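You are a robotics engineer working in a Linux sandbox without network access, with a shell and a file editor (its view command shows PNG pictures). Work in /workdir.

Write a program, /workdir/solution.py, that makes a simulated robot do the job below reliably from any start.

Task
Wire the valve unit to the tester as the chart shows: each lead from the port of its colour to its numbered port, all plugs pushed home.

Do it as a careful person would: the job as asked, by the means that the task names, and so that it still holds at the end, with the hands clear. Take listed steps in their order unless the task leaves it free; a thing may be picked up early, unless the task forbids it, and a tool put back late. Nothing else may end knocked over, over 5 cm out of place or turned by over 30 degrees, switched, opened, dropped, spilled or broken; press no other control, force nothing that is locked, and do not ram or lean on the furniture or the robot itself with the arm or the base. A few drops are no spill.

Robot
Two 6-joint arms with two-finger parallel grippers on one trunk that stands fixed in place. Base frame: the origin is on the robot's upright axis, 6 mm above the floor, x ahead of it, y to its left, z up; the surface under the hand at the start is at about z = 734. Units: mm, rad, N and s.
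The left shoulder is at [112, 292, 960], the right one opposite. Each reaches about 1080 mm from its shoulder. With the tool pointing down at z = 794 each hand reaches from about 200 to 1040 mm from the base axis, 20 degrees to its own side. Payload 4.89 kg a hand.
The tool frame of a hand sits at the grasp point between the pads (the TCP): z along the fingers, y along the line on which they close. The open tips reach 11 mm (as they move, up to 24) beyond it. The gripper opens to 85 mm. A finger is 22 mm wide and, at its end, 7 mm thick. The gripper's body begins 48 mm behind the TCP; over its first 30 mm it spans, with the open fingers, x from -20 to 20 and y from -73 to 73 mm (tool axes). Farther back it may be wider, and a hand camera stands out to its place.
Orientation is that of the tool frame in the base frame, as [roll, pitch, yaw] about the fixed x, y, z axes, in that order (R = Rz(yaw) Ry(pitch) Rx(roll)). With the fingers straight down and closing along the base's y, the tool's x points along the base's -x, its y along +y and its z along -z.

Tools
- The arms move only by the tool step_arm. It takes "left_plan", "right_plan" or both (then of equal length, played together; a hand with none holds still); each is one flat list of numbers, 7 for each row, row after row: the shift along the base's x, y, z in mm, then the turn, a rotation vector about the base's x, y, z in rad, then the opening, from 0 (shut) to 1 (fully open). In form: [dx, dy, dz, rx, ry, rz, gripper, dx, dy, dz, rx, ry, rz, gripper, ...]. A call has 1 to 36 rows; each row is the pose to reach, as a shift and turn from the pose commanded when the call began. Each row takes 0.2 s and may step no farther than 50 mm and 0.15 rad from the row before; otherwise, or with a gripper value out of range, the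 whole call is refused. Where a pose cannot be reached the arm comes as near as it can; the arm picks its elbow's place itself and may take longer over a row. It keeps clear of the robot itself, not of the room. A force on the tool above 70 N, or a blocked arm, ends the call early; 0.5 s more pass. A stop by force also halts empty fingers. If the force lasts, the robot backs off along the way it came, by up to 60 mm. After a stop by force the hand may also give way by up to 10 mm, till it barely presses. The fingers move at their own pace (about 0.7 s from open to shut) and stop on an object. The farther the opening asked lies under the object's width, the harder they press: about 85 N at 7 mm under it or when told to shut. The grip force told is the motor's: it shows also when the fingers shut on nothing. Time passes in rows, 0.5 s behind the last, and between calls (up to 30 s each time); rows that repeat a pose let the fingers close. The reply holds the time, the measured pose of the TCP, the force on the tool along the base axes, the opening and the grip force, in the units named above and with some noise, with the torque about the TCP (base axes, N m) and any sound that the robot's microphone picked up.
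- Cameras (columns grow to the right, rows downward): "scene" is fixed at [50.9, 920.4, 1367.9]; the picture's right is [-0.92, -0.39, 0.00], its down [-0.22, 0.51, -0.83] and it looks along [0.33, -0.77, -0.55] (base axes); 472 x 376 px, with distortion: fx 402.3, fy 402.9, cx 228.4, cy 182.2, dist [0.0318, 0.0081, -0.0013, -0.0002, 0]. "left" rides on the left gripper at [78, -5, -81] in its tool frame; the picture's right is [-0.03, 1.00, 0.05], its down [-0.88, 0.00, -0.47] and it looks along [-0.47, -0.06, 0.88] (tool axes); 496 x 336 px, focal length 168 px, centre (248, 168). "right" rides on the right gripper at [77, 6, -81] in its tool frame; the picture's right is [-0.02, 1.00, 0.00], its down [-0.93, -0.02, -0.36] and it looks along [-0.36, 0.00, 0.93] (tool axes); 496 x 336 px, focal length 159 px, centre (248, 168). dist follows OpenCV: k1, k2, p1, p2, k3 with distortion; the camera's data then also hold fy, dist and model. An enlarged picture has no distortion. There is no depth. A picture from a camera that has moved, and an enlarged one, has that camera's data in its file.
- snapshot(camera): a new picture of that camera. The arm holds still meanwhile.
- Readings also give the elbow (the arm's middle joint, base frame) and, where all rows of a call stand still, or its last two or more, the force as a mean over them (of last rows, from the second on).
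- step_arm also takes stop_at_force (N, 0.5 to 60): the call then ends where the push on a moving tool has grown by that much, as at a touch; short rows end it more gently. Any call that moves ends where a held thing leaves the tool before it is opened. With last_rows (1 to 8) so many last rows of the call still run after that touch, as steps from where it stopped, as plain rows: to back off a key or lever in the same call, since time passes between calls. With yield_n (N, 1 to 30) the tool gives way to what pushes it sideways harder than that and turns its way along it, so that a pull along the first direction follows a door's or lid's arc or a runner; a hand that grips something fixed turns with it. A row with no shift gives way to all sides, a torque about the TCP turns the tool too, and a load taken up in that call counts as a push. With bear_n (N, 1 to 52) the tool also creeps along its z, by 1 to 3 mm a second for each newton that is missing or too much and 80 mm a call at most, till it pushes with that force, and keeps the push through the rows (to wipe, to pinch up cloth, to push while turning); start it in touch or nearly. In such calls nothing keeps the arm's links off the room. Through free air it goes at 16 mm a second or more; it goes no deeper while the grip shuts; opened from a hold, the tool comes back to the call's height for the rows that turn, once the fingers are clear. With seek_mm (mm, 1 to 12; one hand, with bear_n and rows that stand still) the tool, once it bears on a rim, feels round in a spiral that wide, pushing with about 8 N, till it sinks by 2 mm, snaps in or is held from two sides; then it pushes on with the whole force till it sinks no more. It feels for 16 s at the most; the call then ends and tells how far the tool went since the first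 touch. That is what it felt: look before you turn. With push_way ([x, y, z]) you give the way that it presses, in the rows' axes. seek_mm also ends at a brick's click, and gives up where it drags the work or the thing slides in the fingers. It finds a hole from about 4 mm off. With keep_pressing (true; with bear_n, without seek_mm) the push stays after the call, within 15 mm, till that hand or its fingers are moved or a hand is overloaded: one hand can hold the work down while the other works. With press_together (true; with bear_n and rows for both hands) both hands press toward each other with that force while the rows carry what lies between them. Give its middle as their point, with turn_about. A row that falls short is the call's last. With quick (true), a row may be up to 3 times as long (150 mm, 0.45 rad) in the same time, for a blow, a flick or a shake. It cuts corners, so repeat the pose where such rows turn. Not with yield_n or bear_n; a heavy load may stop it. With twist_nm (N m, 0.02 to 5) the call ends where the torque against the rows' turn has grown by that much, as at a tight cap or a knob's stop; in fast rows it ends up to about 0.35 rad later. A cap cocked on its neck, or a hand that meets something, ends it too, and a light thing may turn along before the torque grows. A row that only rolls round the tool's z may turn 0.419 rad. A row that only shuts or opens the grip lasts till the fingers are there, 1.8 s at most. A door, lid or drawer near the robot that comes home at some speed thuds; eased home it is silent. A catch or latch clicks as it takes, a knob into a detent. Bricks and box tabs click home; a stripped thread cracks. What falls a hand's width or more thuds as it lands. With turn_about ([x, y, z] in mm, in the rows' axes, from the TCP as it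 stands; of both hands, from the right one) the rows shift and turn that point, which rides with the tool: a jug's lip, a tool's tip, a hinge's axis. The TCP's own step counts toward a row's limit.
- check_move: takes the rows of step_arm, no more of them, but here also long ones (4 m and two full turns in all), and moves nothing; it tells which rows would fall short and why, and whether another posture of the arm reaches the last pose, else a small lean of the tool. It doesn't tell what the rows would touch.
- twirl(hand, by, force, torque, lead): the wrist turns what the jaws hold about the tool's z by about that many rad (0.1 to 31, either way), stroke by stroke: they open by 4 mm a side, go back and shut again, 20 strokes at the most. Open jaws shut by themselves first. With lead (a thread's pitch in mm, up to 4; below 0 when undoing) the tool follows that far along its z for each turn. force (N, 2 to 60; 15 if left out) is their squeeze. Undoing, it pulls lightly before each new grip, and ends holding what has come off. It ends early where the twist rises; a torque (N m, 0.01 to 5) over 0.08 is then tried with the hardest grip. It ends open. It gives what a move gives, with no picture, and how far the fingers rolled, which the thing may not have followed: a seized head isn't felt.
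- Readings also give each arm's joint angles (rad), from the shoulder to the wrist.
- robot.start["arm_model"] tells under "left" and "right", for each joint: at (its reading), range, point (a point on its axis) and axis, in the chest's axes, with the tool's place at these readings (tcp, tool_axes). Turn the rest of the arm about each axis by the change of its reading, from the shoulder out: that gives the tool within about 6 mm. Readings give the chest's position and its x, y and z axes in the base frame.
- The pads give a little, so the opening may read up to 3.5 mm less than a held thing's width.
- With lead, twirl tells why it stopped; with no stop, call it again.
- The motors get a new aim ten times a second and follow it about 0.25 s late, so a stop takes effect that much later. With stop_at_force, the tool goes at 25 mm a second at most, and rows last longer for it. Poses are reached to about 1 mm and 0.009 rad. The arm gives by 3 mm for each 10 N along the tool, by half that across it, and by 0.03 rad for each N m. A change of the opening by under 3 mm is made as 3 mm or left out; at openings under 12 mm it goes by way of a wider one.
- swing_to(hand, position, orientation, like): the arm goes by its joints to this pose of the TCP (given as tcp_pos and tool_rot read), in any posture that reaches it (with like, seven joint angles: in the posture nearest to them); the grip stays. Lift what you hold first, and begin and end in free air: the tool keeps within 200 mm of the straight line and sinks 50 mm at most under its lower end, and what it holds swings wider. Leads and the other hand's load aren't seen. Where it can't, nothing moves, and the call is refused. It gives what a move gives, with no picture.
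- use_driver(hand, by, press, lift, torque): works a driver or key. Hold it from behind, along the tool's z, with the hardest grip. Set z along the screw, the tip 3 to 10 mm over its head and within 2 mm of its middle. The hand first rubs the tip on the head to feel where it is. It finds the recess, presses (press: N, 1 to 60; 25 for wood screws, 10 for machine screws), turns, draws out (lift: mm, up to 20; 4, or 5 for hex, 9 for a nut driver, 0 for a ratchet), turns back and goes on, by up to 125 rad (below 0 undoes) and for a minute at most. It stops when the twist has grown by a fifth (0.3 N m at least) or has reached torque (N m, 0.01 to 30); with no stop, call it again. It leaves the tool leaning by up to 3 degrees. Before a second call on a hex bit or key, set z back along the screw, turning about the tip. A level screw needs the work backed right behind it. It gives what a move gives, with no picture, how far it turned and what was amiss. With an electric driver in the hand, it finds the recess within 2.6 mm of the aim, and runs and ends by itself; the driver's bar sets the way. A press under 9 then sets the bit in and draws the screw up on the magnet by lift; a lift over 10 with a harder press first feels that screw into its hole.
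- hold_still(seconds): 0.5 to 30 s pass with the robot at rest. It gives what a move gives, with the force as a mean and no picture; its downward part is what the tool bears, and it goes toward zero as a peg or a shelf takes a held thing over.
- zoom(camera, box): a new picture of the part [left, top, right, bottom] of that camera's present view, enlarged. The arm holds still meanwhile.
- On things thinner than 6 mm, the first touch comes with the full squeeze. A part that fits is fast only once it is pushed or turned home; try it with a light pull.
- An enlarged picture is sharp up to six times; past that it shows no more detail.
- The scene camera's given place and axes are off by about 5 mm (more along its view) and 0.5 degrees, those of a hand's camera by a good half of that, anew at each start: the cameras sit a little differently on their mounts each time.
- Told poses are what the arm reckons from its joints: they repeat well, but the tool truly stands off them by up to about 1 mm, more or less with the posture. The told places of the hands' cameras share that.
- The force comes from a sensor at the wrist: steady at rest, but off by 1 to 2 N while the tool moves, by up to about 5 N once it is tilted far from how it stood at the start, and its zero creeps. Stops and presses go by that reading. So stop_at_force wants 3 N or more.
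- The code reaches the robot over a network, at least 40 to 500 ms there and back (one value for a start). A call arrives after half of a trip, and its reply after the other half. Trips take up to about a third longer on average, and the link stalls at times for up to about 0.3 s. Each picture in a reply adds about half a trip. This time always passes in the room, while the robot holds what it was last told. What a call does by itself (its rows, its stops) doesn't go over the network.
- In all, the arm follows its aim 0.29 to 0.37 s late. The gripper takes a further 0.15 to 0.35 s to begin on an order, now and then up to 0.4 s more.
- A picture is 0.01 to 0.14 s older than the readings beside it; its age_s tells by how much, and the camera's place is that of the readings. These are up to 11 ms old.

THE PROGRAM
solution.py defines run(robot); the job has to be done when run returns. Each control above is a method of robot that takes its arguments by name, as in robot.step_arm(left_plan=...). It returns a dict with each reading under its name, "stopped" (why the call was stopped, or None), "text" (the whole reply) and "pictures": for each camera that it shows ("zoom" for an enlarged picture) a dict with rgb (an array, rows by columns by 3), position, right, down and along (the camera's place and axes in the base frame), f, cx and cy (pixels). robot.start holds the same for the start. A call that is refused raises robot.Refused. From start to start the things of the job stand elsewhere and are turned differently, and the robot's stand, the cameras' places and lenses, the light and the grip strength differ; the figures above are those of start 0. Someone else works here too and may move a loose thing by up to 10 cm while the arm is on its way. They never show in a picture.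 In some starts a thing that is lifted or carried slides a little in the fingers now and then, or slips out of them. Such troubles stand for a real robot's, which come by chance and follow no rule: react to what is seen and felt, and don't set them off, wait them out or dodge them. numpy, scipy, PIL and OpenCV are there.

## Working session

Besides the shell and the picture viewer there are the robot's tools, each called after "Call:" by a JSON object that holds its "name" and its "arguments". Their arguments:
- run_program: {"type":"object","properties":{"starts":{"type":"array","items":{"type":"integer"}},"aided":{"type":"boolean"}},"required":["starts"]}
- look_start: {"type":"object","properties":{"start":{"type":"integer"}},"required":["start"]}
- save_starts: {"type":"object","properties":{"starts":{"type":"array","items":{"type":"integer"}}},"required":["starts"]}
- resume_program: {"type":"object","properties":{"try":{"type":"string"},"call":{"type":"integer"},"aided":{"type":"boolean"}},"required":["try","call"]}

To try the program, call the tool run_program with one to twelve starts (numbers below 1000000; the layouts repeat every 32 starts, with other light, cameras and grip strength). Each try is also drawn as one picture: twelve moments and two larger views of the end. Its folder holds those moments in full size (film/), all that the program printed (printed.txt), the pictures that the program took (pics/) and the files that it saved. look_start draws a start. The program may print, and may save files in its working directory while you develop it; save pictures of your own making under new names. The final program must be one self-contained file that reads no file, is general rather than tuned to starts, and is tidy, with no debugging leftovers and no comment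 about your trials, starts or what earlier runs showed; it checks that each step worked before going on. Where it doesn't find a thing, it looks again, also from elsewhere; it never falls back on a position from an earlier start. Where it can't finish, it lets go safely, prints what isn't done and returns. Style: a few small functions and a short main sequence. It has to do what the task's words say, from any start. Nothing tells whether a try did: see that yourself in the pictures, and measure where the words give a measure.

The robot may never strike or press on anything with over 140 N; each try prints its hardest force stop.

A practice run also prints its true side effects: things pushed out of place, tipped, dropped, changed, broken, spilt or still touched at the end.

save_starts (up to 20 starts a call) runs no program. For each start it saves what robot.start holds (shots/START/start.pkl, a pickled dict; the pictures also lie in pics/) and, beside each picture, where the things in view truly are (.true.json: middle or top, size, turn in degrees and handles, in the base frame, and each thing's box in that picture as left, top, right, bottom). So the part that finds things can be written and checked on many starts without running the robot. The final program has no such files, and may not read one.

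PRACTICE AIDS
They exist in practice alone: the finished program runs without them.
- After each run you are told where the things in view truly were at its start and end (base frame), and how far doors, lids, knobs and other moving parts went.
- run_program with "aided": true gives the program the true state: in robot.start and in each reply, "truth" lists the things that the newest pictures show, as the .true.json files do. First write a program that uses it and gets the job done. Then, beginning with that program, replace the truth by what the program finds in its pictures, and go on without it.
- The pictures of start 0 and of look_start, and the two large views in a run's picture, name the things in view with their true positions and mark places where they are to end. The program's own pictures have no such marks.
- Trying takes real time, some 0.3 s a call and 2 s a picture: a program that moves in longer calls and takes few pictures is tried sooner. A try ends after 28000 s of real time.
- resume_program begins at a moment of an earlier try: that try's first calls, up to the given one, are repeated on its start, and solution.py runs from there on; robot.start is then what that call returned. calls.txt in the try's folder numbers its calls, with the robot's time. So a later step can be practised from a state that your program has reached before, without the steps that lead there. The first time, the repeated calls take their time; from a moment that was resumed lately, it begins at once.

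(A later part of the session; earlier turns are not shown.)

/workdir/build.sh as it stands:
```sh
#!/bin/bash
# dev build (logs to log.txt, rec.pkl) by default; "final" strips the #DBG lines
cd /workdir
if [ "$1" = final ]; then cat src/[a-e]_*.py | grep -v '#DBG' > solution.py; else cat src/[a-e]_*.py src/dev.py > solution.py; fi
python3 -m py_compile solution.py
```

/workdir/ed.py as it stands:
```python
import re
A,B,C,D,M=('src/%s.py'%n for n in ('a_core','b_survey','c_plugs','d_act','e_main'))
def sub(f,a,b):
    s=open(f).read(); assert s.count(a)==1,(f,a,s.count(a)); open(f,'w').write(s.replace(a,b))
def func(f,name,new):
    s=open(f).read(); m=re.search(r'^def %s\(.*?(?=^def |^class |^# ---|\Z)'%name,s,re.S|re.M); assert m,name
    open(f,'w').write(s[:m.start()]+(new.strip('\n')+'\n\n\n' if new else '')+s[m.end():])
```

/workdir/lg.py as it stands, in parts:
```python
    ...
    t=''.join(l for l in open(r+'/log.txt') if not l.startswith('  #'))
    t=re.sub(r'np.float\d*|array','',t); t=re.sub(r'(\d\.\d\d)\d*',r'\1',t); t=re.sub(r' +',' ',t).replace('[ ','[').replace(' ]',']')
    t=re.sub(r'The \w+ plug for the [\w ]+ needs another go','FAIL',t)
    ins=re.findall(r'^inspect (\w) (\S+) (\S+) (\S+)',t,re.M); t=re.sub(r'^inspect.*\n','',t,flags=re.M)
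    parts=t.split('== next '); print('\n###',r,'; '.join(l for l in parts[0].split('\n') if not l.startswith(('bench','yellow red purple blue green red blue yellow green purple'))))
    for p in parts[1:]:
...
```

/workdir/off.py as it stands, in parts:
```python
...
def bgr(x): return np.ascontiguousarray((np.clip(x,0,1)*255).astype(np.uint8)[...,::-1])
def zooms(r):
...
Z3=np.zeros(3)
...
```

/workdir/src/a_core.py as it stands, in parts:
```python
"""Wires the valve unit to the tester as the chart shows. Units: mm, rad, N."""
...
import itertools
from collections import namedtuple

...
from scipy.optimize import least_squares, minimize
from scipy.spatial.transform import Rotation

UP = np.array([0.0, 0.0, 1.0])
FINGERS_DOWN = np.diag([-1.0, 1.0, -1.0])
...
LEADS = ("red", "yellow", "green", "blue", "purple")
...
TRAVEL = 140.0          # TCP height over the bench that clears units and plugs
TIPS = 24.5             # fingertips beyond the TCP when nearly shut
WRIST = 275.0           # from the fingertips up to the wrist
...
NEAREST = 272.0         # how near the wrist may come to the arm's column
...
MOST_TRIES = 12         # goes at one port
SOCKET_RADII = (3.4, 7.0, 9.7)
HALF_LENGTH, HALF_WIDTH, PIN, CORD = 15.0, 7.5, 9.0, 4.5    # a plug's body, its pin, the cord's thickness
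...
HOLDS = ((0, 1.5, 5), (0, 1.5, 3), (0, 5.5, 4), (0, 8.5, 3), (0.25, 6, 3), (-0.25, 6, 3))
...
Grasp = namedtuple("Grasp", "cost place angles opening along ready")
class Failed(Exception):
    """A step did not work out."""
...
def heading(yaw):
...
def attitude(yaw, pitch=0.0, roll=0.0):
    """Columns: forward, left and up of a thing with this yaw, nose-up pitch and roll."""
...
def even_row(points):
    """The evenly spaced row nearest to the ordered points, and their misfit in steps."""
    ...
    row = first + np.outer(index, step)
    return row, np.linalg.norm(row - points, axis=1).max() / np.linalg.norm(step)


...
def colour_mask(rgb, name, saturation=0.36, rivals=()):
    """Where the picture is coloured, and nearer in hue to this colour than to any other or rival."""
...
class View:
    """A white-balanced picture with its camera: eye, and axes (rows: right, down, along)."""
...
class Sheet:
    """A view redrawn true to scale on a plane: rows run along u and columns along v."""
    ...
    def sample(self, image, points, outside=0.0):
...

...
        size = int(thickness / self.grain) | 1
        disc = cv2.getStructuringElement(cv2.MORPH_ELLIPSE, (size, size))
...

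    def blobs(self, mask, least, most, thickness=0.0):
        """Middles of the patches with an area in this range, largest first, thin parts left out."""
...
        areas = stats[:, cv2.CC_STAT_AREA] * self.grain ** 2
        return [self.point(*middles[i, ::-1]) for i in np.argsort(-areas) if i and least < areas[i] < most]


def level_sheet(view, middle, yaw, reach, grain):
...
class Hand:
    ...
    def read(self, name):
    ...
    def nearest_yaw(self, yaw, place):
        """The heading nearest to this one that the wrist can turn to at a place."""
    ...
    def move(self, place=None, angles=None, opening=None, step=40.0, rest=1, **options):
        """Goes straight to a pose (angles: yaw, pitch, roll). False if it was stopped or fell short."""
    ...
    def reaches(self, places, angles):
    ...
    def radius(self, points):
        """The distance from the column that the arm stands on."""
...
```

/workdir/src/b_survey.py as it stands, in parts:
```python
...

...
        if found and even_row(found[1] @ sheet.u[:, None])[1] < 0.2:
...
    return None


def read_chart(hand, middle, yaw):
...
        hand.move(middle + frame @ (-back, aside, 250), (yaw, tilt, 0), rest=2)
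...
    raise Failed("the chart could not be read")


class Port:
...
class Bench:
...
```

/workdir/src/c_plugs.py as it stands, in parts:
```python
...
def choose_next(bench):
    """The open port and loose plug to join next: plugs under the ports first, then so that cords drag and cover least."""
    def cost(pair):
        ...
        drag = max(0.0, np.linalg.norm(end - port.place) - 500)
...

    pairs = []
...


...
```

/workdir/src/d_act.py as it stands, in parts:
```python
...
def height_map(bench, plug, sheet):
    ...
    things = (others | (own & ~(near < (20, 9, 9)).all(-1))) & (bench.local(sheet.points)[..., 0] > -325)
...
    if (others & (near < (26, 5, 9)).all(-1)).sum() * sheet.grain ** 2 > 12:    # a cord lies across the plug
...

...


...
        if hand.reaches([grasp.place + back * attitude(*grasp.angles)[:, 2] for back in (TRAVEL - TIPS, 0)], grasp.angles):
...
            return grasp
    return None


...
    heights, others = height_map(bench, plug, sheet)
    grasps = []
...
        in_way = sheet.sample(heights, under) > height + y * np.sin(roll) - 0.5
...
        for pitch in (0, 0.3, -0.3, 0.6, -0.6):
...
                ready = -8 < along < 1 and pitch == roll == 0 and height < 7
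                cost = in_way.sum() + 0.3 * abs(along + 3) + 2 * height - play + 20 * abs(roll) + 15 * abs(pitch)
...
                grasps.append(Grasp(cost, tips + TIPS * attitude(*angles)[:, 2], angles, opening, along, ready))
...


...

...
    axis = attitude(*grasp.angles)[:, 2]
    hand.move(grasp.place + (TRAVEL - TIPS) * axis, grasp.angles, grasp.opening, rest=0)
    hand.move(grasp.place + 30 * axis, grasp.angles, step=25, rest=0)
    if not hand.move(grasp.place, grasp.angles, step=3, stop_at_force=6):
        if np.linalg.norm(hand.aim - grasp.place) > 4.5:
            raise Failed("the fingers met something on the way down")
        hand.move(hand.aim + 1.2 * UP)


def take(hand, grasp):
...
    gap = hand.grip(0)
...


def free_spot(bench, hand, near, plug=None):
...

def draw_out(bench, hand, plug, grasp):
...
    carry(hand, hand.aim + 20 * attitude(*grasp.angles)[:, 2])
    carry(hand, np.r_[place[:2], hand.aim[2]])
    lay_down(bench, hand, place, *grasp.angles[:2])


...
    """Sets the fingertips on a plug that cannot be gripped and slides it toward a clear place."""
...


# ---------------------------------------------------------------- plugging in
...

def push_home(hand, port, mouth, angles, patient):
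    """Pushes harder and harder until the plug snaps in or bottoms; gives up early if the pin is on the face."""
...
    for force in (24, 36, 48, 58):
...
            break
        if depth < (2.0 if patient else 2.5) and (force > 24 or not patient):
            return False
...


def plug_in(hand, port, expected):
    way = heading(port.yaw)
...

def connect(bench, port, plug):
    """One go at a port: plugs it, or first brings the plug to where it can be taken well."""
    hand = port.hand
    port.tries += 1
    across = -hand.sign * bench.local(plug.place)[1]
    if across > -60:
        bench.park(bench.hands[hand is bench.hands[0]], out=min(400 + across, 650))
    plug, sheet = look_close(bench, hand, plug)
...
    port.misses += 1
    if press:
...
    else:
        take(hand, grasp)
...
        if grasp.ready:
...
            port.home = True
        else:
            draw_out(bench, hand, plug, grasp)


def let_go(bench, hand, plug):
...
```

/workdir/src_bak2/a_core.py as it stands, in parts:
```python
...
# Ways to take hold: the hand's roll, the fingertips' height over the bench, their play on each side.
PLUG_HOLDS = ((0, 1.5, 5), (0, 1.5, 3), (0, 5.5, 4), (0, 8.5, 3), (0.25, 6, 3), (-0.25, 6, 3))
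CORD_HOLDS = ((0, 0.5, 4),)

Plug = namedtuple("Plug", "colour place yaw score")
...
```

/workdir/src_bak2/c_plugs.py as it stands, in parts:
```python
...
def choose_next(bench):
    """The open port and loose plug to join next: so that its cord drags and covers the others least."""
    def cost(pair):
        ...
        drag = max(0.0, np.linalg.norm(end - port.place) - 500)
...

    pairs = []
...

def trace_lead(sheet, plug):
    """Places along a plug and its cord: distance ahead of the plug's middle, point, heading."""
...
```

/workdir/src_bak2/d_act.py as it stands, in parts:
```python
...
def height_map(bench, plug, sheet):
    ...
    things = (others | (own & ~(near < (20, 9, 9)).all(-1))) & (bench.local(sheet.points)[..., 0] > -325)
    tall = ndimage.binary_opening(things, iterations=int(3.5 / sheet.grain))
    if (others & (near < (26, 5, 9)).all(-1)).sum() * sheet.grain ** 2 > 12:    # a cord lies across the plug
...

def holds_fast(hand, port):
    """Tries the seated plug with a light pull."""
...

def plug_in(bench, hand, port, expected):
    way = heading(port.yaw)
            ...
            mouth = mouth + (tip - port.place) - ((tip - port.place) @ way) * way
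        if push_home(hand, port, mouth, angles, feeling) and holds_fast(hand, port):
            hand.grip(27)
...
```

View /workdir/v/a.png

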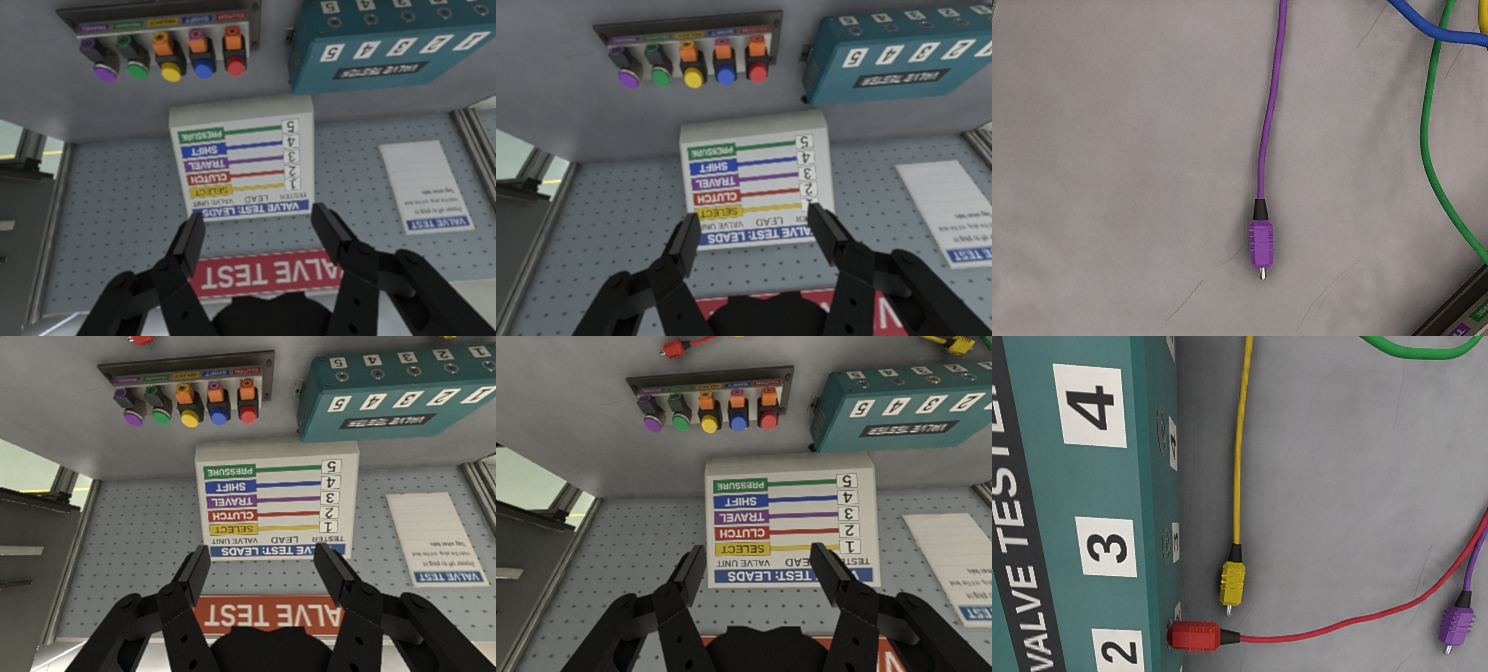

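```bash
cd /workdir && cp -r src src_bak2 && python3 - <<'E'
from ed import *
sub(A,'''    def blobs(self, mask, least, most, thickness=0.0):
        """Middles of the patches with an area in this range, largest first, thin parts left out."""
        size = int(thickness / self.grain) | 1
        disc = cv2.getStructuringElement(cv2.MORPH_ELLIPSE, (size, size))
        mask = cv2.morphologyEx(mask.astype(np.uint8), cv2.MORPH_OPEN, disc)
        _, _, stats, middles = cv2.connectedComponentsWithStats(mask)
''','''    def thick_parts(self, mask, thickness):
        size = int(thickness / self.grain) | 1
        disc = cv2.getStructuringElement(cv2.MORPH_ELLIPSE, (size, size))
        return cv2.morphologyEx(mask.astype(np.uint8), cv2.MORPH_OPEN, disc)

    def blobs(self, mask, least, most, thickness=0.0):
        """Middles of the patches with an area in this range, largest first, thin parts left out."""
        _, _, stats, middles = cv2.connectedComponentsWithStats(self.thick_parts(mask, thickness))
''')
sub(A,"PLUG_HOLDS = ","HOLDS = ")
sub(A,"CORD_HOLDS = ((0, 0.5, 4),)\n","")
func(C,'trace_lead','')
sub(D,"tall = ndimage.binary_opening(things, iterations=int(3.5 / sheet.grain))","tall = sheet.thick_parts(things, 8) > 0")
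func(D,'plan_grasp','''
def fits(bench, hand, tips, angles, opening):
    """Whether the hand, with its fingertips here, keeps clear of the units and of its own arm's column."""
    frame = attitude(*angles)
    return hand.radius(tips + WRIST * frame[:, 2]) > NEAREST and bench.room(tips + gripper_points(opening) @ frame.T).min() > 1.5


def best_in_reach(hand, grasps):
    for grasp in sorted(grasps, key=lambda grasp: grasp.cost)[:40]:
        if hand.reaches([grasp.place + back * attitude(*grasp.angles)[:, 2] for back in (TRAVEL - TIPS, 0)], grasp.angles):
            print('grasp', 'cost %.0f' % grasp.cost, np.array(grasp.angles), grasp.opening, grasp.along, grasp.ready)  #DBG
            return grasp
    return None


def plan_grasp(bench, hand, plug, sheet, luck):
    """The best hold on a plug: one that is ready for plugging in if there is room, else any to draw it out by."""
    heights, others = height_map(bench, plug, sheet)
    grasps = []
    for along, (roll, height, play) in itertools.product((-3, 0, -7, 5, -11, 10, -15, 15), HOLDS):
        point, opening = plug.place + along * heading(plug.yaw), 2 * (HALF_WIDTH + play)
        x, y = np.meshgrid(np.arange(-12.5, 13), np.arange(-opening / 2 - 9, opening / 2 + 9.5))
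        under = point + np.dstack([x, y, 0 * x]) @ attitude(plug.yaw).T
        in_way = sheet.sample(heights, under) > height + y * np.sin(roll) - 0.5
        in_way &= (np.abs(y) > HALF_WIDTH + 2.5) | (sheet.sample(others, under) > 0.5)
        for pitch in (0, 0.3, -0.3, 0.6, -0.6):
            angles, lift = (hand.nearest_yaw(plug.yaw, point), pitch, roll), 11 * np.sin(pitch)
            tips = np.r_[point[:2], bench.top[hand] + height + abs(lift)] + lift * heading(plug.yaw)
            if fits(bench, hand, tips, angles, opening):
                ready = -8 < along < 1 and pitch == roll == 0 and height < 7
                cost = in_way.sum() + 0.3 * abs(along + 3) + 2 * height - play + 20 * abs(roll) + 15 * abs(pitch)
                cost += 12 * (not ready) + luck()
                grasps.append(Grasp(cost, tips + TIPS * attitude(*angles)[:, 2], angles, opening, along, ready))
    return best_in_reach(hand, grasps)


def plan_press(bench, hand, plug, luck):
    """The best way to set the shut fingertips on a plug: flat if there is room, else by their lowest edge."""
    leans = (0, 0.2, -0.2, 0.4, -0.4, 0.6, -0.6)
    poses = [(*pose, 0) for pose in itertools.product((0, np.pi / 2, -np.pi / 2), leans, leans)]
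    presses = []
    for along, (yaw, pitch, roll, back) in itertools.product((0, -9, 9), poses + [(0, 0, 0, i) for i in range(1, 15)]):
        angles = (bench.yaw + yaw, pitch, roll)
        frame = attitude(*angles)
        tips = plug.place + along * heading(plug.yaw) + HALF_WIDTH * UP + frame @ (11 * np.sign(pitch) - back, 7 * np.sign(roll), 0)
        if fits(bench, hand, tips, angles, 0):
            cost = abs(along) + 5 * abs(yaw) + 60 * (abs(pitch) + abs(roll)) + 0.7 * back + luck()
            presses.append(Grasp(cost, tips + TIPS * frame[:, 2], angles, 0, along, False))
    return best_in_reach(hand, presses)
''')
func(D,'take','''
def approach(hand, grasp):
    axis = attitude(*grasp.angles)[:, 2]
    hand.move(grasp.place + (TRAVEL - TIPS) * axis, grasp.angles, grasp.opening, rest=0)
    hand.move(grasp.place + 30 * axis, grasp.angles, step=25, rest=0)
    if not hand.move(grasp.place, grasp.angles, step=3, stop_at_force=6):
        if np.linalg.norm(hand.aim - grasp.place) > 4.5:
            raise Failed("the fingers met something on the way down")
        hand.move(hand.aim + 1.2 * UP)


def take(hand, grasp):
    approach(hand, grasp)
    gap = hand.grip(0)
    print('gap', gap)  #DBG
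    if not 11 < gap < 17.5:
        raise Failed("the fingers did not shut on the plug alone")
''')
func(D,'draw_out','''
def draw_out(bench, hand, plug, grasp):
    """Takes a plug that is held awkwardly to a clear place, to pick it up anew there."""
    place = grasp.place + free_spot(bench, hand, plug.place, plug) - plug.place
    print('draw out', bench.local(place)[:2].round())  #DBG
    carry(hand, hand.aim + 20 * attitude(*grasp.angles)[:, 2])
    carry(hand, np.r_[place[:2], hand.aim[2]])
    lay_down(bench, hand, place, *grasp.angles[:2])
''')
func(D,'slide_out','''
def slide_out(bench, hand, plug, press):
    """Sets the fingertips on a plug that cannot be gripped and slides it toward a clear place."""
    way, out = free_spot(bench, hand, plug.place, plug) - plug.place, -heading(bench.yaw)
    ways = [way * min(1.0, 80 / np.linalg.norm(way))]
    if press.angles[1:] == (0, 0) and (press.place - plug.place - press.along * heading(plug.yaw)) @ out > 7.5:
        ways = [length * (0.26 * out - heading(plug.yaw)) for length in (50, 25)]    # pressed at its edge, it slides only lengthwise
    tips = press.place - TIPS * attitude(*press.angles)[:, 2]
    clear = [way for way in ways if all(fits(bench, hand, p, press.angles, 0) for p in np.linspace(tips, tips + way, 12))]
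    approach(hand, press)
    pressing = {"bear_n": 6, "keep_pressing": True, "push_way": [0, 0, -1]}
    hand.move(rest=5, **pressing)
    print('slide', (clear[0] if clear else 60 * out) @ bench.frame, hand.read('tcp_pos') - press.place)  #DBG
    hand.move(hand.aim + (clear[0] if clear else 60 * out), step=2, **pressing)
    hand.move(hand.aim + 70 * attitude(*press.angles)[:, 2], rest=0)
''')
func(D,'push_home','''
def push_home(hand, port, mouth, angles, patient):
    """Pushes harder and harder until the plug snaps in or bottoms; gives up early if the pin is on the face."""
    way, heard = heading(port.yaw), hand.heard
    for force in (24, 36, 48, 58):
        hand.move(mouth + (PIN + 2 + GIVE * force) * way, angles, step=1.6, stop_at_force=force)
        depth, heard = (hand.read("tcp_pos") - mouth) @ way, heard + hand.heard
        print('push', force, '%.1f' % depth, heard)  #DBG
        if "snap" in heard and depth > PIN - 3:
            break
        if depth < (2.0 if patient else 2.5) and (force > 24 or not patient):
            return False
    hand.move(hand.aim + GIVE * min(0.0, hand.read("ft_force") @ way) * way)
    return depth > PIN - (3 if "snap" in heard else 1)
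''')
func(D,'holds_fast','')
sub(D," and holds_fast(hand, port):",":")
sub(D," and holds_fast(hand, port)","")
sub(A,"MOST_TRIES =","GIVE = 0.36             # of the hand under a push, in mm for each newton\nMOST_TRIES =")
func(D,'connect','''
def connect(bench, port, plug):
    """One go at a port: plugs it, or first brings the plug to where it can be taken well."""
    hand = port.hand
    port.tries += 1
    across = -hand.sign * bench.local(plug.place)[1]
    if across > -60:
        bench.park(bench.hands[hand is bench.hands[0]], out=min(400 + across, 650))
    plug, sheet = look_close(bench, hand, plug)
    luck = functools.partial(np.random.default_rng(port.tries).uniform, 0, 20 * port.misses)    # varies a hold that missed
    grasp = plan_grasp(bench, hand, plug, sheet, luck)
    cramped = not grasp or (grasp.cost > 45 and port.tries % 3)
    press = plan_press(bench, hand, plug, luck) if cramped else None
    port.misses += 1
    if press:
        slide_out(bench, hand, plug, press)
        port.misses = 0
    elif not grasp:
        raise Failed("there is no room to take hold of the plug")
    else:
        take(hand, grasp)
        port.misses = 0
        if grasp.ready:
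            plug_in(hand, port, np.array([-grasp.along, 0, bench.top[hand] + HALF_WIDTH - hand.read("tcp_pos")[2]]))
            port.home = True
        else:
            draw_out(bench, hand, plug, grasp)
''')
sub(D,"def plug_in(bench, hand,","def plug_in(hand,")
sub(A,"import itertools\n","import functools\nimport itertools\n")
sub(C,'''        return 300 * covered + 2 * drag - ahead + max(0.0, abs(aside) - 280) + 150 * (port.tries // 2) + 1000 * (plug.score < 0.77)
''','''        urgent = bench.room(plug.place + 48 * UP) < 66 and abs(aside) < 310 and port.tries < 6
        doubt = 150 * (port.tries // 2) + 3000 * (plug.score < 0.77)
        return 300 * covered + 2 * drag - ahead + max(0.0, abs(aside) - 280) - 2000 * urgent + doubt
''')
sub(C,'''so that its cord drags and covers the others least."""''','''plugs under the ports first, then so that cords drag and cover least."""''')
func(B,'read_chart','''
def see_chart(sheet):
    """The order of the five coloured bars from the top down, or None."""
    for saturation in (0.4, 0.3, 0.5, 0.22):
        masks = [ndimage.binary_closing(colour_mask(sheet.rgb, colour, saturation), iterations=2) for colour in LEADS]
        found = best_row(itertools.product(*(sheet.blobs(mask, 1200, 16000)[:4] for mask in masks)), -sheet.u, 0.5)
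        if found and even_row(found[1] @ sheet.u[:, None])[1] < 0.2:
            return tuple(LEADS[i] for i in found[0])
    return None


def read_chart(hand, middle, yaw):
    """The leads' colours in rows 1 to 5 of the chart behind the units, once two looks agree on them."""
    frame, face, readings = attitude(yaw), attitude(yaw, 1.05), []
    for aside, back, tilt in ((-60, 40, 1.0), (-160, 20, 1.0), (40, 20, 1.0), (-100, 0, 0.8), (-220, 0, 0.8), (20, 0, 0.8)):
        hand.move(middle + frame @ (-back, aside, 250), (yaw, tilt, 0), rest=2)
        order = see_chart(Sheet(hand.look(), middle + frame @ (250, 0, 130), face[:, 0], face[:, 1], (220, 450), 2.0))
        if order and order in readings:
            return order
        readings.append(order)
    raise Failed("the chart could not be read")
''')
E
./build.sh; cat > t_c.py <<'E'
from off import *
for r in sorted(glob.glob('runs/010_*')+glob.glob('runs/014_*')):
    Z,log=zooms(r); out=[]
    h=Hand.__new__(Hand); h.gains=np.ones(3); h.balance_white(View(Z[1][2],h.gains,Z3,Z3).rgb[:168]); mid=None
    for i,c,p in Z:
        if c=='right' and p['along'][0]>0.8 and i<62 and log[i-1][2]['right_tcp_pos'][2]>1000:
            q=log[i-1][2]; yaw=np.arctan2(*(Rotation.from_euler('xyz',q['right_tool_rot']).as_matrix()@FINGERS_DOWN)[1::-1,0]); frame,face=attitude(yaw),attitude(yaw,1.05)
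            if mid is None: mid=np.array(q['right_tcp_pos'])-frame@(-40,-60,250)
            sh=Sheet(View(p,h.gains,Z3,Z3),mid+frame@(250,0,130),face[:,0],face[:,1],(220,450),2.0)
            o=see_chart(sh); t=''
            for sat in (0.22,0.3,0.4,0.5):
                masks = [ndimage.binary_closing(colour_mask(sh.rgb, colour, sat), iterations=2) for colour in LEADS]
                f = best_row(itertools.product(*(sh.blobs(mask, 1200, 16000)[:4] for mask in masks)), -sh.u, 5)
                t+=' %.2f'%even_row(f[1])[1] if f else ' -'
            out.append((''.join(x[0] for x in o) if o else 'None')+t)
            if '12' in r and len(out)==1: cv2.imwrite('v/a.png',np.vstack([bgr(sh.rgb),bgr(sh.rgb*sum(colour_mask(sh.rgb,c,0.25) for c in LEADS)[...,None])]))
    print(r[5:],out)
E
python3 t_c.py
```

```text
010_start0 ['yrpbg 0.05 0.21 - -']
010_start1 ['yrpbg 0.04 0.02 0.06 -']
010_start2 ['yrpbg 0.31 1.05 - -']
010_start3 ['None 0.93 1.30 - -', 'yrpbg 0.26 1.08 - -']
010_start4 ['yrpbg 0.03 0.03 0.09 -']
010_start5 ['yrpbg 0.18 1.11 - -']
010_start6 ['yrpbg 0.03 0.02 0.09 -']
010_start7 ['yrpbg 0.03 0.06 0.16 -']
014_start10 ['yrpbg 0.08 0.03 0.51 -']
014_start11 ['yrpbg 0.08 0.33 1.31 -']
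014_start12 ['None 0.91 - - -', 'None 0.99 - - -', 'None 0.88 - - -', 'None 0.96 - - -', 'None 1.04 - - -']
014_start13 ['None 0.33 1.26 - -', 'yrpbg 0.27 1.20 - -', 'yrpbg 0.27 0.47 - -', 'yrpbg 0.22 0.83 - -', 'None 0.34 1.08 - -']
014_start14 ['yrpbg 0.15 0.63 - -']
014_start34 ['yrpbg 0.06 0.03 0.12 -']
014_start35 ['yrpbg 0.04 0.02 0.30 -']
014_start39 ['yrpbg 0.03 0.10 0.65 -']
014_start8 ['yrpbg 0.28 1.07 - -', 'yrpbg 0.28 1.06 - -']
014_start9 ['yrpbg 0.05 0.04 0.30 -']
```

View /workdir/v/a.png

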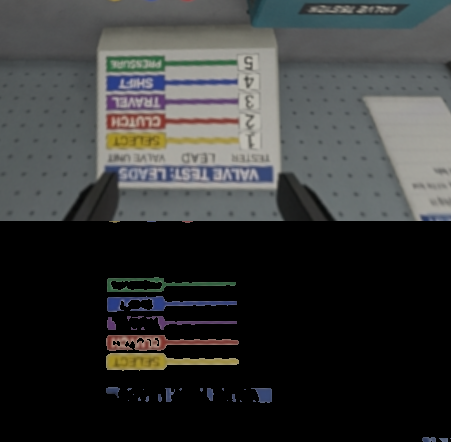

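```bash
cd /workdir && python3 - <<'E'
from ed import *
func(B,'see_chart','''
def see_chart(sheet):
    """The order of the five coloured bars from the top down, or None."""
    bars = []
    for colour in LEADS:
        tint = np.ptp(sheet.rgb, axis=-1) * colour_mask(sheet.rgb, colour, 0.15)
        tint = ndimage.gaussian_filter(tint, np.divide((7, 45), sheet.grain), mode="constant")
        peaks = np.argwhere((tint == ndimage.maximum_filter(tint, 9)) & (tint > 0.02))
        bars.append([sheet.point(*at) for at in sorted(peaks, key=lambda at: -tint[tuple(at)])[:5]])
    found = best_row(itertools.product(*bars), -sheet.u, 0.35)
    return found and tuple(LEADS[i] for i in found[0])
''')
s=open('t_c.py').read()
a=s.index("            o=see_chart"); b=s.index("    print(r[5:]")
s=s[:a]+'''            o=see_chart(sh); out.append((''.join(x[0] for x in o) if o else 'None')+' %.2f/%.2f'%tuple(LAST[:2]))
'''+s[b:]
s=s.replace("for r in sorted",'''import off
_b=off.best_row; LAST=[]
def br(ch,d,l):
    ch=list(ch); LAST[:]=sorted(even_row(np.array(p)[np.argsort(np.array(p)@d)])[1] for p in ch)+[9,9]; return _b(ch,d,l)
off.best_row=br
for r in sorted''')
open('t_c.py','w').write(s)
E
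./build.sh; python3 t_c.py
```

```text
010_start0 ['None 0.80/1.12']
010_start1 ['yrpbg 0.26/0.34']
010_start2 ['None 0.71/1.06']
010_start3 ['byrpg 0.32/0.68', 'byrpg 0.28/0.61']
010_start4 ['None 0.35/0.38']
010_start5 ['None 0.54/0.92']
010_start6 ['None 0.49/0.51']
010_start7 ['None 0.65/0.66']
014_start10 ['None 0.43/0.61']
014_start11 ['None 0.70/0.78']
014_start12 ['None 0.52/1.05', 'None 0.36/0.77', 'None 0.57/1.03', 'None 0.89/0.94', 'None 0.42/0.84']
014_start13 ['byrpg 0.24/0.59', 'byrpg 0.29/0.63', 'None 0.39/0.83', 'byrpg 0.33/0.71', 'byrpg 0.33/0.73']
014_start14 ['byrpg 0.28/0.61']
014_start34 ['None 0.43/0.45']
014_start35 ['byrpg 0.27/0.28']
014_start39 ['None 0.36/0.65']
014_start8 ['None 0.43/0.71', 'byrpg 0.23/0.45']
014_start9 ['None 0.59/0.64']
```

```bash
cd /workdir && python3 - <<'E'
from ed import *
func(B,'see_chart','''
def see_chart(sheet):
    """The colours from the top down, as most upright cuts meet them in five evenly spaced lines, or None."""
    tints = [np.ptp(sheet.rgb, axis=-1) * colour_mask(sheet.rgb, colour, 0.15) for colour in LEADS]
    tints = ndimage.gaussian_filter(tints, np.divide((0, 5, 6), sheet.grain))
    votes = Counter()
    for cut in np.moveaxis(tints, 2, 0)[::2]:
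        lines = [find_peaks(tint, prominence=0.03)[0][:5, None] for tint in cut]
        found = best_row(itertools.product(*lines), [-1], 0.13)
        if found and np.ptp(found[1]) * sheet.grain > 80:
            votes[tuple(LEADS[i] for i in found[0])] += 1
    print('chart', [(''.join(c[0] for c in k), v) for k, v in votes.items()])  #DBG
    return next((order for order, count in votes.most_common(1) if count >= max(10, 0.8 * sum(votes.values()))), None)
''')
sub(A,"from collections import namedtuple","from collections import Counter, namedtuple")
sub(A,"from scipy.spatial.transform","from scipy.signal import find_peaks\nfrom scipy.spatial.transform")
sub(A,"/ np.linalg.norm(step)","/ max(np.linalg.norm(step), 1e-6)")
sub('lg.py',"('bench',","('bench','chart',")
E
./build.sh; python3 t_c.py | grep chart | sed 's/chart //' | tr '\n' ' '
```

```text
[('yrpbg', 52), ('byrpg', 3)] [('yrpbg', 62), ('byrpg', 3)] [('yrpbg', 59), ('byrpg', 5)] [('yrpbg', 65)] [('yrpbg', 54), ('byrpg', 3)] [('yrpbg', 57), ('byrpg', 2)] [('yrpbg', 55), ('byrpg', 3)] [('yrpbg', 61), ('byrpg', 3)] [('yrpbg', 64)] [('yrpbg', 64), ('byrpg', 2)] [('yrpbg', 59), ('byrpg', 2)] [('yrpbg', 51), ('byrpg', 4)] [('yrpbg', 56), ('byrpg', 1)] [('yrpbg', 56), ('byrpg', 1)] [('yrpbg', 52), ('byrpg', 6)] [('yrpbg', 53)] [('yrpbg', 62), ('byrpg', 1)] [('yrpbg', 63), ('byrpg', 3)] [('yrpbg', 63), ('byrpg', 3)] [('yrpbg', 51), ('byrpg', 6)] [('yrpbg', 53), ('byrpg', 7)] [('yrpbg', 57)] [('yrpbg', 52)] [('yrpbg', 62), ('byrpg', 6)] [('yrpbg', 66), ('byrpg', 1)] [('yrpbg', 70)] [('yrpbg', 70), ('byrpg', 1)] [('yrpbg', 66), ('byrpg', 1)] 
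```

```bash
cd /workdir && sed -i 's/0.8 \* sum(votes/0.7 * sum(votes/' src/b_survey.py && ./build.sh && python3 -m pyflakes solution.py 2>&1 | head; sed -i "s/t=re.sub(r'np.float/t=re.sub(r'Traceback.*\\\\n(?= *\\\\w*Error: dev)','',t,flags=re.S); t=re.sub(r'np.float/" lg.py; grep -n "holds_fast\|trace_lead\|CORD_HOLDS" solution.py
```

```text
python3.13: No module named pyflakes
```

Call:
{"name": "run_program", "arguments": {"starts": [11,12,13,34,40,15,16,17]}}

```text
start 11: the program ran to its end; ended at 772 s after 407 calls; force stops 0; side effects: none; picture: runs/015_start11/film.png
truly, at the start (base frame, mm): red test lead middle [633.0, 136.0, 751.0]; red test plug middle [693.0, 426.0, 756.0], turned -47.0 degrees; red test plug middle [584.0, -162.0, 756.0], turned 178.0 degrees; blue test lead middle [450.0, 174.0, 751.0]; blue test plug middle [426.0, 446.0, 756.0], turned -86.0 degrees; blue test plug middle [499.0, -119.0, 756.0], turned -68.0 degrees; yellow test lead middle [677.0, -42.0, 753.0]; yellow test plug middle [685.0, 250.0, 756.0], turned -130.0 degrees; yellow test plug middle [707.0, -339.0, 756.0], turned 3.0 degrees; green test lead middle [645.0, 22.0, 753.0]; green test plug middle [557.0, 317.0, 756.0], turned -47.0 degrees; green test plug middle [731.0, -272.0, 756.0], turned -61.0 degrees; purple test lead middle [532.0, -17.0, 751.0]; purple test plug middle [497.0, 295.0, 756.0], turned -159.0 degrees; purple test plug middle [570.0, -330.0, 756.0], turned -32.0 degrees
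truly, at the end (base frame, mm): red test lead middle [585.0, 166.0, 773.0]; red test plug middle [695.0, 310.0, 804.0], turned -84.0 degrees; red test plug middle [723.0, 21.0, 804.0], turned -151.0 degrees; blue test lead middle [561.0, 80.0, 770.0]; blue test plug middle [705.0, 210.0, 804.0], turned -20.0 degrees; blue test plug middle [728.0, -29.0, 804.0], turned 173.0 degrees; yellow test lead middle [597.0, 119.0, 771.0]; yellow test plug middle [690.0, 359.0, 804.0], turned 177.0 degrees; yellow test plug middle [733.0, -79.0, 804.0], turned -176.0 degrees; green test lead middle [600.0, 17.0, 769.0]; green test plug middle [710.0, 160.0, 804.0], turned 83.0 degrees; green test plug middle [738.0, -128.0, 804.0], turned 173.0 degrees; purple test lead middle [603.0, 30.0, 774.0]; purple test plug middle [700.0, 260.0, 804.0], turned -32.0 degrees; purple test plug middle [742.0, -178.0, 804.0], turned -158.0 degrees

start 12: the program ran to its end; ended at 722 s after 344 calls; force stops 0; side effects: none; picture: runs/015_start12/film.png
truly, at the start (base frame, mm): red test lead middle [552.0, 1.0, 752.0]; red test plug middle [456.0, 287.0, 757.0], turned -47.0 degrees; red test plug middle [552.0, -310.0, 756.0], turned 51.0 degrees; blue test lead middle [413.0, 143.0, 753.0]; blue test plug middle [364.0, 442.0, 756.0], turned -159.0 degrees; blue test plug middle [335.0, -140.0, 757.0], turned -110.0 degrees; yellow test lead middle [459.0, 8.0, 752.0]; yellow test plug middle [499.0, 322.0, 756.0], turned 93.0 degrees; yellow test plug middle [435.0, -304.0, 756.0], turned 90.0 degrees; green test lead middle [431.0, 8.0, 752.0]; green test plug middle [434.0, 310.0, 756.0], turned 135.0 degrees; green test plug middle [526.0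, -271.0, 756.0], turned -160.0 degrees; purple test lead middle [358.0, 106.0, 752.0]; purple test plug middle [330.0, 418.0, 756.0], turned -171.0 degrees; purple test plug middle [417.0, -193.0, 757.0], turned -103.0 degrees
truly, at the end (base frame, mm): red test lead middle [502.0, 102.0, 770.0]; red test plug middle [562.0, 318.0, 805.0], turned -69.0 degrees; red test plug middle [595.0, 30.0, 805.0], turned 85.0 degrees; blue test lead middle [433.0, 96.0, 769.0]; blue test plug middle [573.0, 219.0, 805.0], turned 69.0 degrees; blue test plug middle [599.0, -20.0, 805.0], turned -168.0 degrees; yellow test lead middle [471.0, 129.0, 770.0]; yellow test plug middle [556.0, 368.0, 805.0], turned 165.0 degrees; yellow test plug middle [606.0, -69.0, 805.0], turned -103.0 degrees; green test lead middle [470.0, 25.0, 768.0]; green test plug middle [579.0, 169.0, 805.0], turned -9.0 degrees; green test plug middle [612.0, -119.0, 805.0], turned -160.0 degrees; purple test lead middle [475.0, 45.0, 780.0]; purple test plug middle [567.0, 268.0, 805.0], turned 43.0 degrees; purple test plug middle [617.0, -169.0, 805.0], turned -128.0 degrees

start 13: the program ran to its end; ended at 752 s after 346 calls; force stops 0; side effects: none; picture: runs/015_start13/film.png
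truly, at the start (base frame, mm): red test lead middle [551.0, 88.0, 742.0]; red test plug middle [551.0, 402.0, 745.0], turned -122.0 degrees; red test plug middle [578.0, -224.0, 745.0], turned -43.0 degrees; blue test lead middle [338.0, -70.0, 739.0]; blue test plug middle [347.0, 216.0, 745.0], turned 75.0 degrees; blue test plug middle [406.0, -371.0, 745.0], turned -19.0 degrees; yellow test lead middle [561.0, -97.0, 741.0]; yellow test plug middle [611.0, 212.0, 745.0], turned -104.0 degrees; yellow test plug middle [526.0, -409.0, 745.0], turned -14.0 degrees; green test lead middle [547.0, 60.0, 742.0]; green test plug middle [568.0, 334.0, 745.0], turned -60.0 degrees; green test plug middle [498.0, -236.0, 745.0], turned -87.0 degrees; purple test lead middle [484.0, 25.0, 740.0]; purple test plug middle [470.0, 294.0, 745.0], turned -79.0 degrees; purple test plug middle [421.0, -243.0, 745.0], turned -99.0 degrees; lead chart middle [884.0, -23.0, 899.0], turned -91.0 degrees
truly, at the end (base frame, mm): red test lead middle [487.0, 92.0, 759.0]; red test plug middle [620.0, 212.0, 793.0], turned 41.0 degrees; red test plug middle [612.0, -78.0, 793.0], turned 169.0 degrees; blue test lead middle [458.0, -13.0, 760.0]; blue test plug middle [617.0, 112.0, 793.0], turned 65.0 degrees; blue test plug middle [611.0, -128.0, 793.0], turned 130.0 degrees; yellow test lead middle [510.0, 29.0, 757.0]; yellow test plug middle [621.0, 262.0, 793.0], turned -81.0 degrees; yellow test plug middle [610.0, -178.0, 793.0], turned 138.0 degrees; green test lead middle [511.0, -23.0, 764.0]; green test plug middle [616.0, 62.0, 793.0], turned -91.0 degrees; green test plug middle [609.0, -228.0, 793.0], turned -92.0 degrees; purple test lead middle [502.0, -45.0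, 758.0]; purple test plug middle [618.0, 162.0, 793.0], turned 30.0 degrees; purple test plug middle [607.0, -278.0, 793.0], turned -94.0 degrees

start 34: the program ran to its end; ended at 708 s after 348 calls; force stops 0; side effects: none; picture: runs/015_start34/film.png
truly, at the start (base frame, mm): red test lead middle [438.0, 63.0, 746.0]; red test plug middle [493.0, 348.0, 750.0], turned -133.0 degrees; red test plug middle [346.0, -219.0, 750.0], turned -176.0 degrees; blue test lead middle [403.0, -143.0, 745.0]; blue test plug middle [399.0, 160.0, 750.0], turned -55.0 degrees; blue test plug middle [435.0, -432.0, 750.0], turned -52.0 degrees; yellow test lead middle [478.0, -72.0, 745.0]; yellow test plug middle [557.0, 224.0, 750.0], turned -147.0 degrees; yellow test plug middle [491.0, -367.0, 750.0], turned -44.0 degrees; green test lead middle [433.0, 8.0, 745.0]; green test plug middle [430.0, 323.0, 750.0], turned -140.0 degrees; green test plug middle [438.0, -306.0, 750.0], turned -29.0 degrees; purple test lead middle [333.0, -2.0, 745.0]; purple test plug middle [306.0, 294.0, 750.0], turned -128.0 degrees; purple test plug middle [259.0, -299.0, 750.0], turned -43.0 degrees; lead chart middle [834.0, -47.0, 907.0], turned -85.0 degrees
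truly, at the end (base frame, mm): red test lead middle [425.0, 77.0, 763.0]; red test plug middle [571.0, 218.0, 798.0], turned -61.0 degrees; red test plug middle [559.0, -71.0, 798.0], turned -149.0 degrees; blue test lead middle [437.0, -58.0, 768.0]; blue test plug middle [567.0, 118.0, 798.0], turned 30.0 degrees; blue test plug middle [557.0, -121.0, 798.0], turned 157.0 degrees; yellow test lead middle [462.0, 43.0, 761.0]; yellow test plug middle [573.0, 268.0, 798.0], turned 11.0 degrees; yellow test plug middle [555.0, -171.0, 798.0], turned -171.0 degrees; green test lead middle [423.0, -62.0, 762.0]; green test plug middle [565.0, 69.0, 798.0], turned 42.0 degrees; green test plug middle [553.0, -221.0, 798.0], turned -162.0 degrees; purple test lead middle [439.0, -47.0, 768.0]; purple test plug middle [569.0, 168.0, 798.0], turned -53.0 degrees; purple test plug middle [550.0, -271.0, 798.0], turned 179.0 degrees

start 40: the program ran to its end; ended at 682 s after 324 calls; force stops 0; side effects: none; picture: runs/015_start40/film.png
truly, at the start (base frame, mm): red test lead middle [808.0, 161.0, 739.0]; red test plug middle [890.0, 433.0, 743.0], turned -158.0 degrees; red test plug middle [729.0, -131.0, 743.0], turned 170.0 degrees; blue test lead middle [578.0, -19.0, 738.0]; blue test plug middle [596.0, 268.0, 743.0], turned -77.0 degrees; blue test plug middle [580.0, -316.0, 743.0], turned -76.0 degrees; yellow test lead middle [770.0, 18.0, 739.0]; yellow test plug middle [791.0, 303.0, 743.0], turned -56.0 degrees; yellow test plug middle [763.0, -274.0, 743.0], turned 90.0 degrees; green test lead middle [706.0, 57.0, 738.0]; green test plug middle [740.0, 354.0, 743.0], turned 69.0 degrees; green test plug middle [719.0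, -215.0, 743.0], turned -111.0 degrees; purple test lead middle [625.0, 169.0, 740.0]; purple test plug middle [770.0, 421.0, 744.0], turned 162.0 degrees; purple test plug middle [578.0, -112.0, 743.0], turned 16.0 degrees
truly, at the end (base frame, mm): red test lead middle [724.0, 186.0, 758.0]; red test plug middle [857.0, 288.0, 791.0], turned 91.0 degrees; red test plug middle [829.0, 0.0, 791.0], turned 166.0 degrees; blue test lead middle [681.0, 75.0, 757.0]; blue test plug middle [847.0, 189.0, 791.0], turned -15.0 degrees; blue test plug middle [824.0, -50.0, 791.0], turned 155.0 degrees; yellow test lead middle [736.0, 134.0, 757.0]; yellow test plug middle [862.0, 338.0, 791.0], turned 170.0 degrees; yellow test plug middle [819.0, -100.0, 791.0], turned 123.0 degrees; green test lead middle [683.0, 22.0, 753.0]; green test plug middle [843.0, 139.0, 791.0], turned -2.0 degrees; green test plug middle [815.0, -150.0, 791.0], turned 152.0 degrees; purple test lead middle [727.0, 38.0, 761.0]; purple test plug middle [852.0, 238.0, 791.0], turned 39.0 degrees; purple test plug middle [809.0, -199.0, 791.0], turned 3.0 degrees

start 15: the program ran to its end; ended at 719 s after 342 calls; force stops 0; side effects: none; picture: runs/015_start15/film.png
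truly, at the start (base frame, mm): red test lead middle [430.0, 38.0, 737.0]; red test plug middle [532.0, 313.0, 741.0], turned -139.0 degrees; red test plug middle [417.0, -255.0, 740.0], turned -111.0 degrees; blue test lead middle [322.0, 79.0, 736.0]; blue test plug middle [439.0, 339.0, 740.0], turned -128.0 degrees; blue test plug middle [272.0, -208.0, 740.0], turned -50.0 degrees; yellow test lead middle [464.0, 160.0, 739.0]; yellow test plug middle [473.0, 467.0, 740.0], turned -16.0 degrees; yellow test plug middle [468.0, -140.0, 741.0], turned -79.0 degrees; green test lead middle [481.0, 107.0, 736.0]; green test plug middle [466.0, 421.0, 740.0], turned -34.0 degrees; green test plug middle [499.0, -207.0, 740.0], turned -37.0 degrees; purple test lead middle [382.0, 77.0, 736.0]; purple test plug middle [303.0, 363.0, 740.0], turned -105.0 degrees; purple test plug middle [312.0, -211.0, 740.0], turned -76.0 degrees
truly, at the end (base frame, mm): red test lead middle [438.0, 154.0, 764.0]; red test plug middle [560.0, 356.0, 789.0], turned -172.0 degrees; red test plug middle [539.0, 67.0, 789.0], turned 99.0 degrees; blue test lead middle [401.0, 106.0, 752.0]; blue test plug middle [553.0, 257.0, 789.0], turned -30.0 degrees; blue test plug middle [535.0, 17.0, 789.0], turned 161.0 degrees; yellow test lead middle [439.0, 194.0, 755.0]; yellow test plug middle [564.0, 406.0, 789.0], turned -11.0 degrees; yellow test plug middle [532.0, -33.0, 789.0], turned -175.0 degrees; green test lead middle [400.0, 107.0, 756.0]; green test plug middle [549.0, 207.0, 789.0], turned 1.0 degrees; green test plug middle [528.0, -83.0, 789.0], turned 178.0 degrees; purple test lead middle [421.0, 96.0, 755.0]; purple test plug middle [556.0, 306.0, 789.0], turned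 -12.0 degrees; purple test plug middle [524.0, -132.0, 789.0], turned -178.0 degrees

start 16: the program ran to its end; ended at 729 s after 357 calls; force stops 0; side effects: none; picture: runs/015_start16/film.png
truly, at the start (base frame, mm): red test lead middle [487.0, -36.0, 747.0]; red test plug middle [475.0, 274.0, 756.0], turned 152.0 degrees; red test plug middle [505.0, -349.0, 751.0], turned -77.0 degrees; blue test lead middle [336.0, -82.0, 746.0]; blue test plug middle [329.0, 213.0, 751.0], turned -23.0 degrees; blue test plug middle [267.0, -357.0, 751.0], turned -95.0 degrees; yellow test lead middle [484.0, 28.0, 747.0]; yellow test plug middle [471.0, 339.0, 751.0], turned 91.0 degrees; yellow test plug middle [484.0, -280.0, 751.0], turned -33.0 degrees; green test lead middle [431.0, 106.0, 746.0]; green test plug middle [407.0, 411.0, 751.0], turned -91.0 degrees; green test plug middle [452.0, -204.0, 751.0], turned -64.0 degrees; purple test lead middle [382.0, -95.0, 747.0]; purple test plug middle [397.0, 184.0, 751.0], turned -144.0 degrees; purple test plug middle [485.0, -388.0, 751.0], turned 117.0 degrees; lead chart middle [809.0, 52.0, 904.0], turned -89.0 degrees
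truly, at the end (base frame, mm): red test lead middle [433.0, 28.0, 767.0]; red test plug middle [529.0, 238.0, 799.0], turned -87.0 degrees; red test plug middle [543.0, -52.0, 799.0], turned -153.0 degrees; blue test lead middle [383.0, 19.0, 768.0]; blue test plug middle [534.0, 138.0, 799.0], turned -16.0 degrees; blue test plug middle [545.0, -102.0, 799.0], turned 78.0 degrees; yellow test lead middle [434.0, 44.0, 763.0]; yellow test plug middle [526.0, 287.0, 799.0], turned -84.0 degrees; yellow test plug middle [548.0, -152.0, 799.0], turned 158.0 degrees; green test lead middle [409.0, -18.0, 764.0]; green test plug middle [536.0, 88.0, 799.0], turned 45.0 degrees; green test plug middle [550.0, -202.0, 799.0], turned -87.0 degrees; purple test lead middle [427.0, -39.0, 768.0]; purple test plug middle [531.0, 187.0, 799.0], turned -70.0 degrees; purple test plug middle [553.0, -252.0, 799.0], turned -158.0 degrees

start 17: the program ran to its end; ended at 695 s after 365 calls; force stops 0; side effects: none; picture: runs/015_start17/film.png
truly, at the start (base frame, mm): red test lead middle [380.0, 32.0, 740.0]; red test plug middle [347.0, 312.0, 745.0], turned -102.0 degrees; red test plug middle [381.0, -256.0, 745.0], turned -62.0 degrees; blue test lead middle [243.0, 2.0, 740.0]; blue test plug middle [304.0, 298.0, 745.0], turned -90.0 degrees; blue test plug middle [322.0, -253.0, 745.0], turned -63.0 degrees; yellow test lead middle [470.0, 119.0, 741.0]; yellow test plug middle [474.0, 425.0, 745.0], turned -118.0 degrees; yellow test plug middle [477.0, -191.0, 745.0], turned -30.0 degrees; green test lead middle [457.0, 33.0, 740.0]; green test plug middle [427.0, 340.0, 745.0], turned -104.0 degrees; green test plug middle [444.0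, -277.0, 745.0], turned 96.0 degrees; purple test lead middle [296.0, 137.0, 740.0]; purple test plug middle [280.0, 436.0, 745.0], turned -139.0 degrees; purple test plug middle [320.0, -156.0, 745.0], turned -56.0 degrees; lead chart middle [771.0, 143.0, 899.0], turned -88.0 degrees
truly, at the end (base frame, mm): red test lead middle [394.0, 115.0, 759.0]; red test plug middle [503.0, 316.0, 794.0], turned 128.0 degrees; red test plug middle [507.0, 26.0, 794.0], turned 37.0 degrees; blue test lead middle [353.0, 82.0, 757.0]; blue test plug middle [505.0, 216.0, 793.0], turned 14.0 degrees; blue test plug middle [508.0, -24.0, 793.0], turned 94.0 degrees; yellow test lead middle [394.0, 144.0, 756.0]; yellow test plug middle [503.0, 366.0, 793.0], turned -104.0 degrees; yellow test plug middle [509.0, -74.0, 793.0], turned 171.0 degrees; green test lead middle [376.0, 64.0, 757.0]; green test plug middle [505.0, 167.0, 793.0], turned 31.0 degrees; green test plug middle [509.0, -124.0, 793.0], turned 163.0 degrees; purple test lead middle [392.0, 50.0, 766.0]; purple test plug middle [504.0, 266.0, 793.0], turned -179.0 degrees; purple test plug middle [510.0, -174.0, 793.0], turned 55.0 degrees
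```

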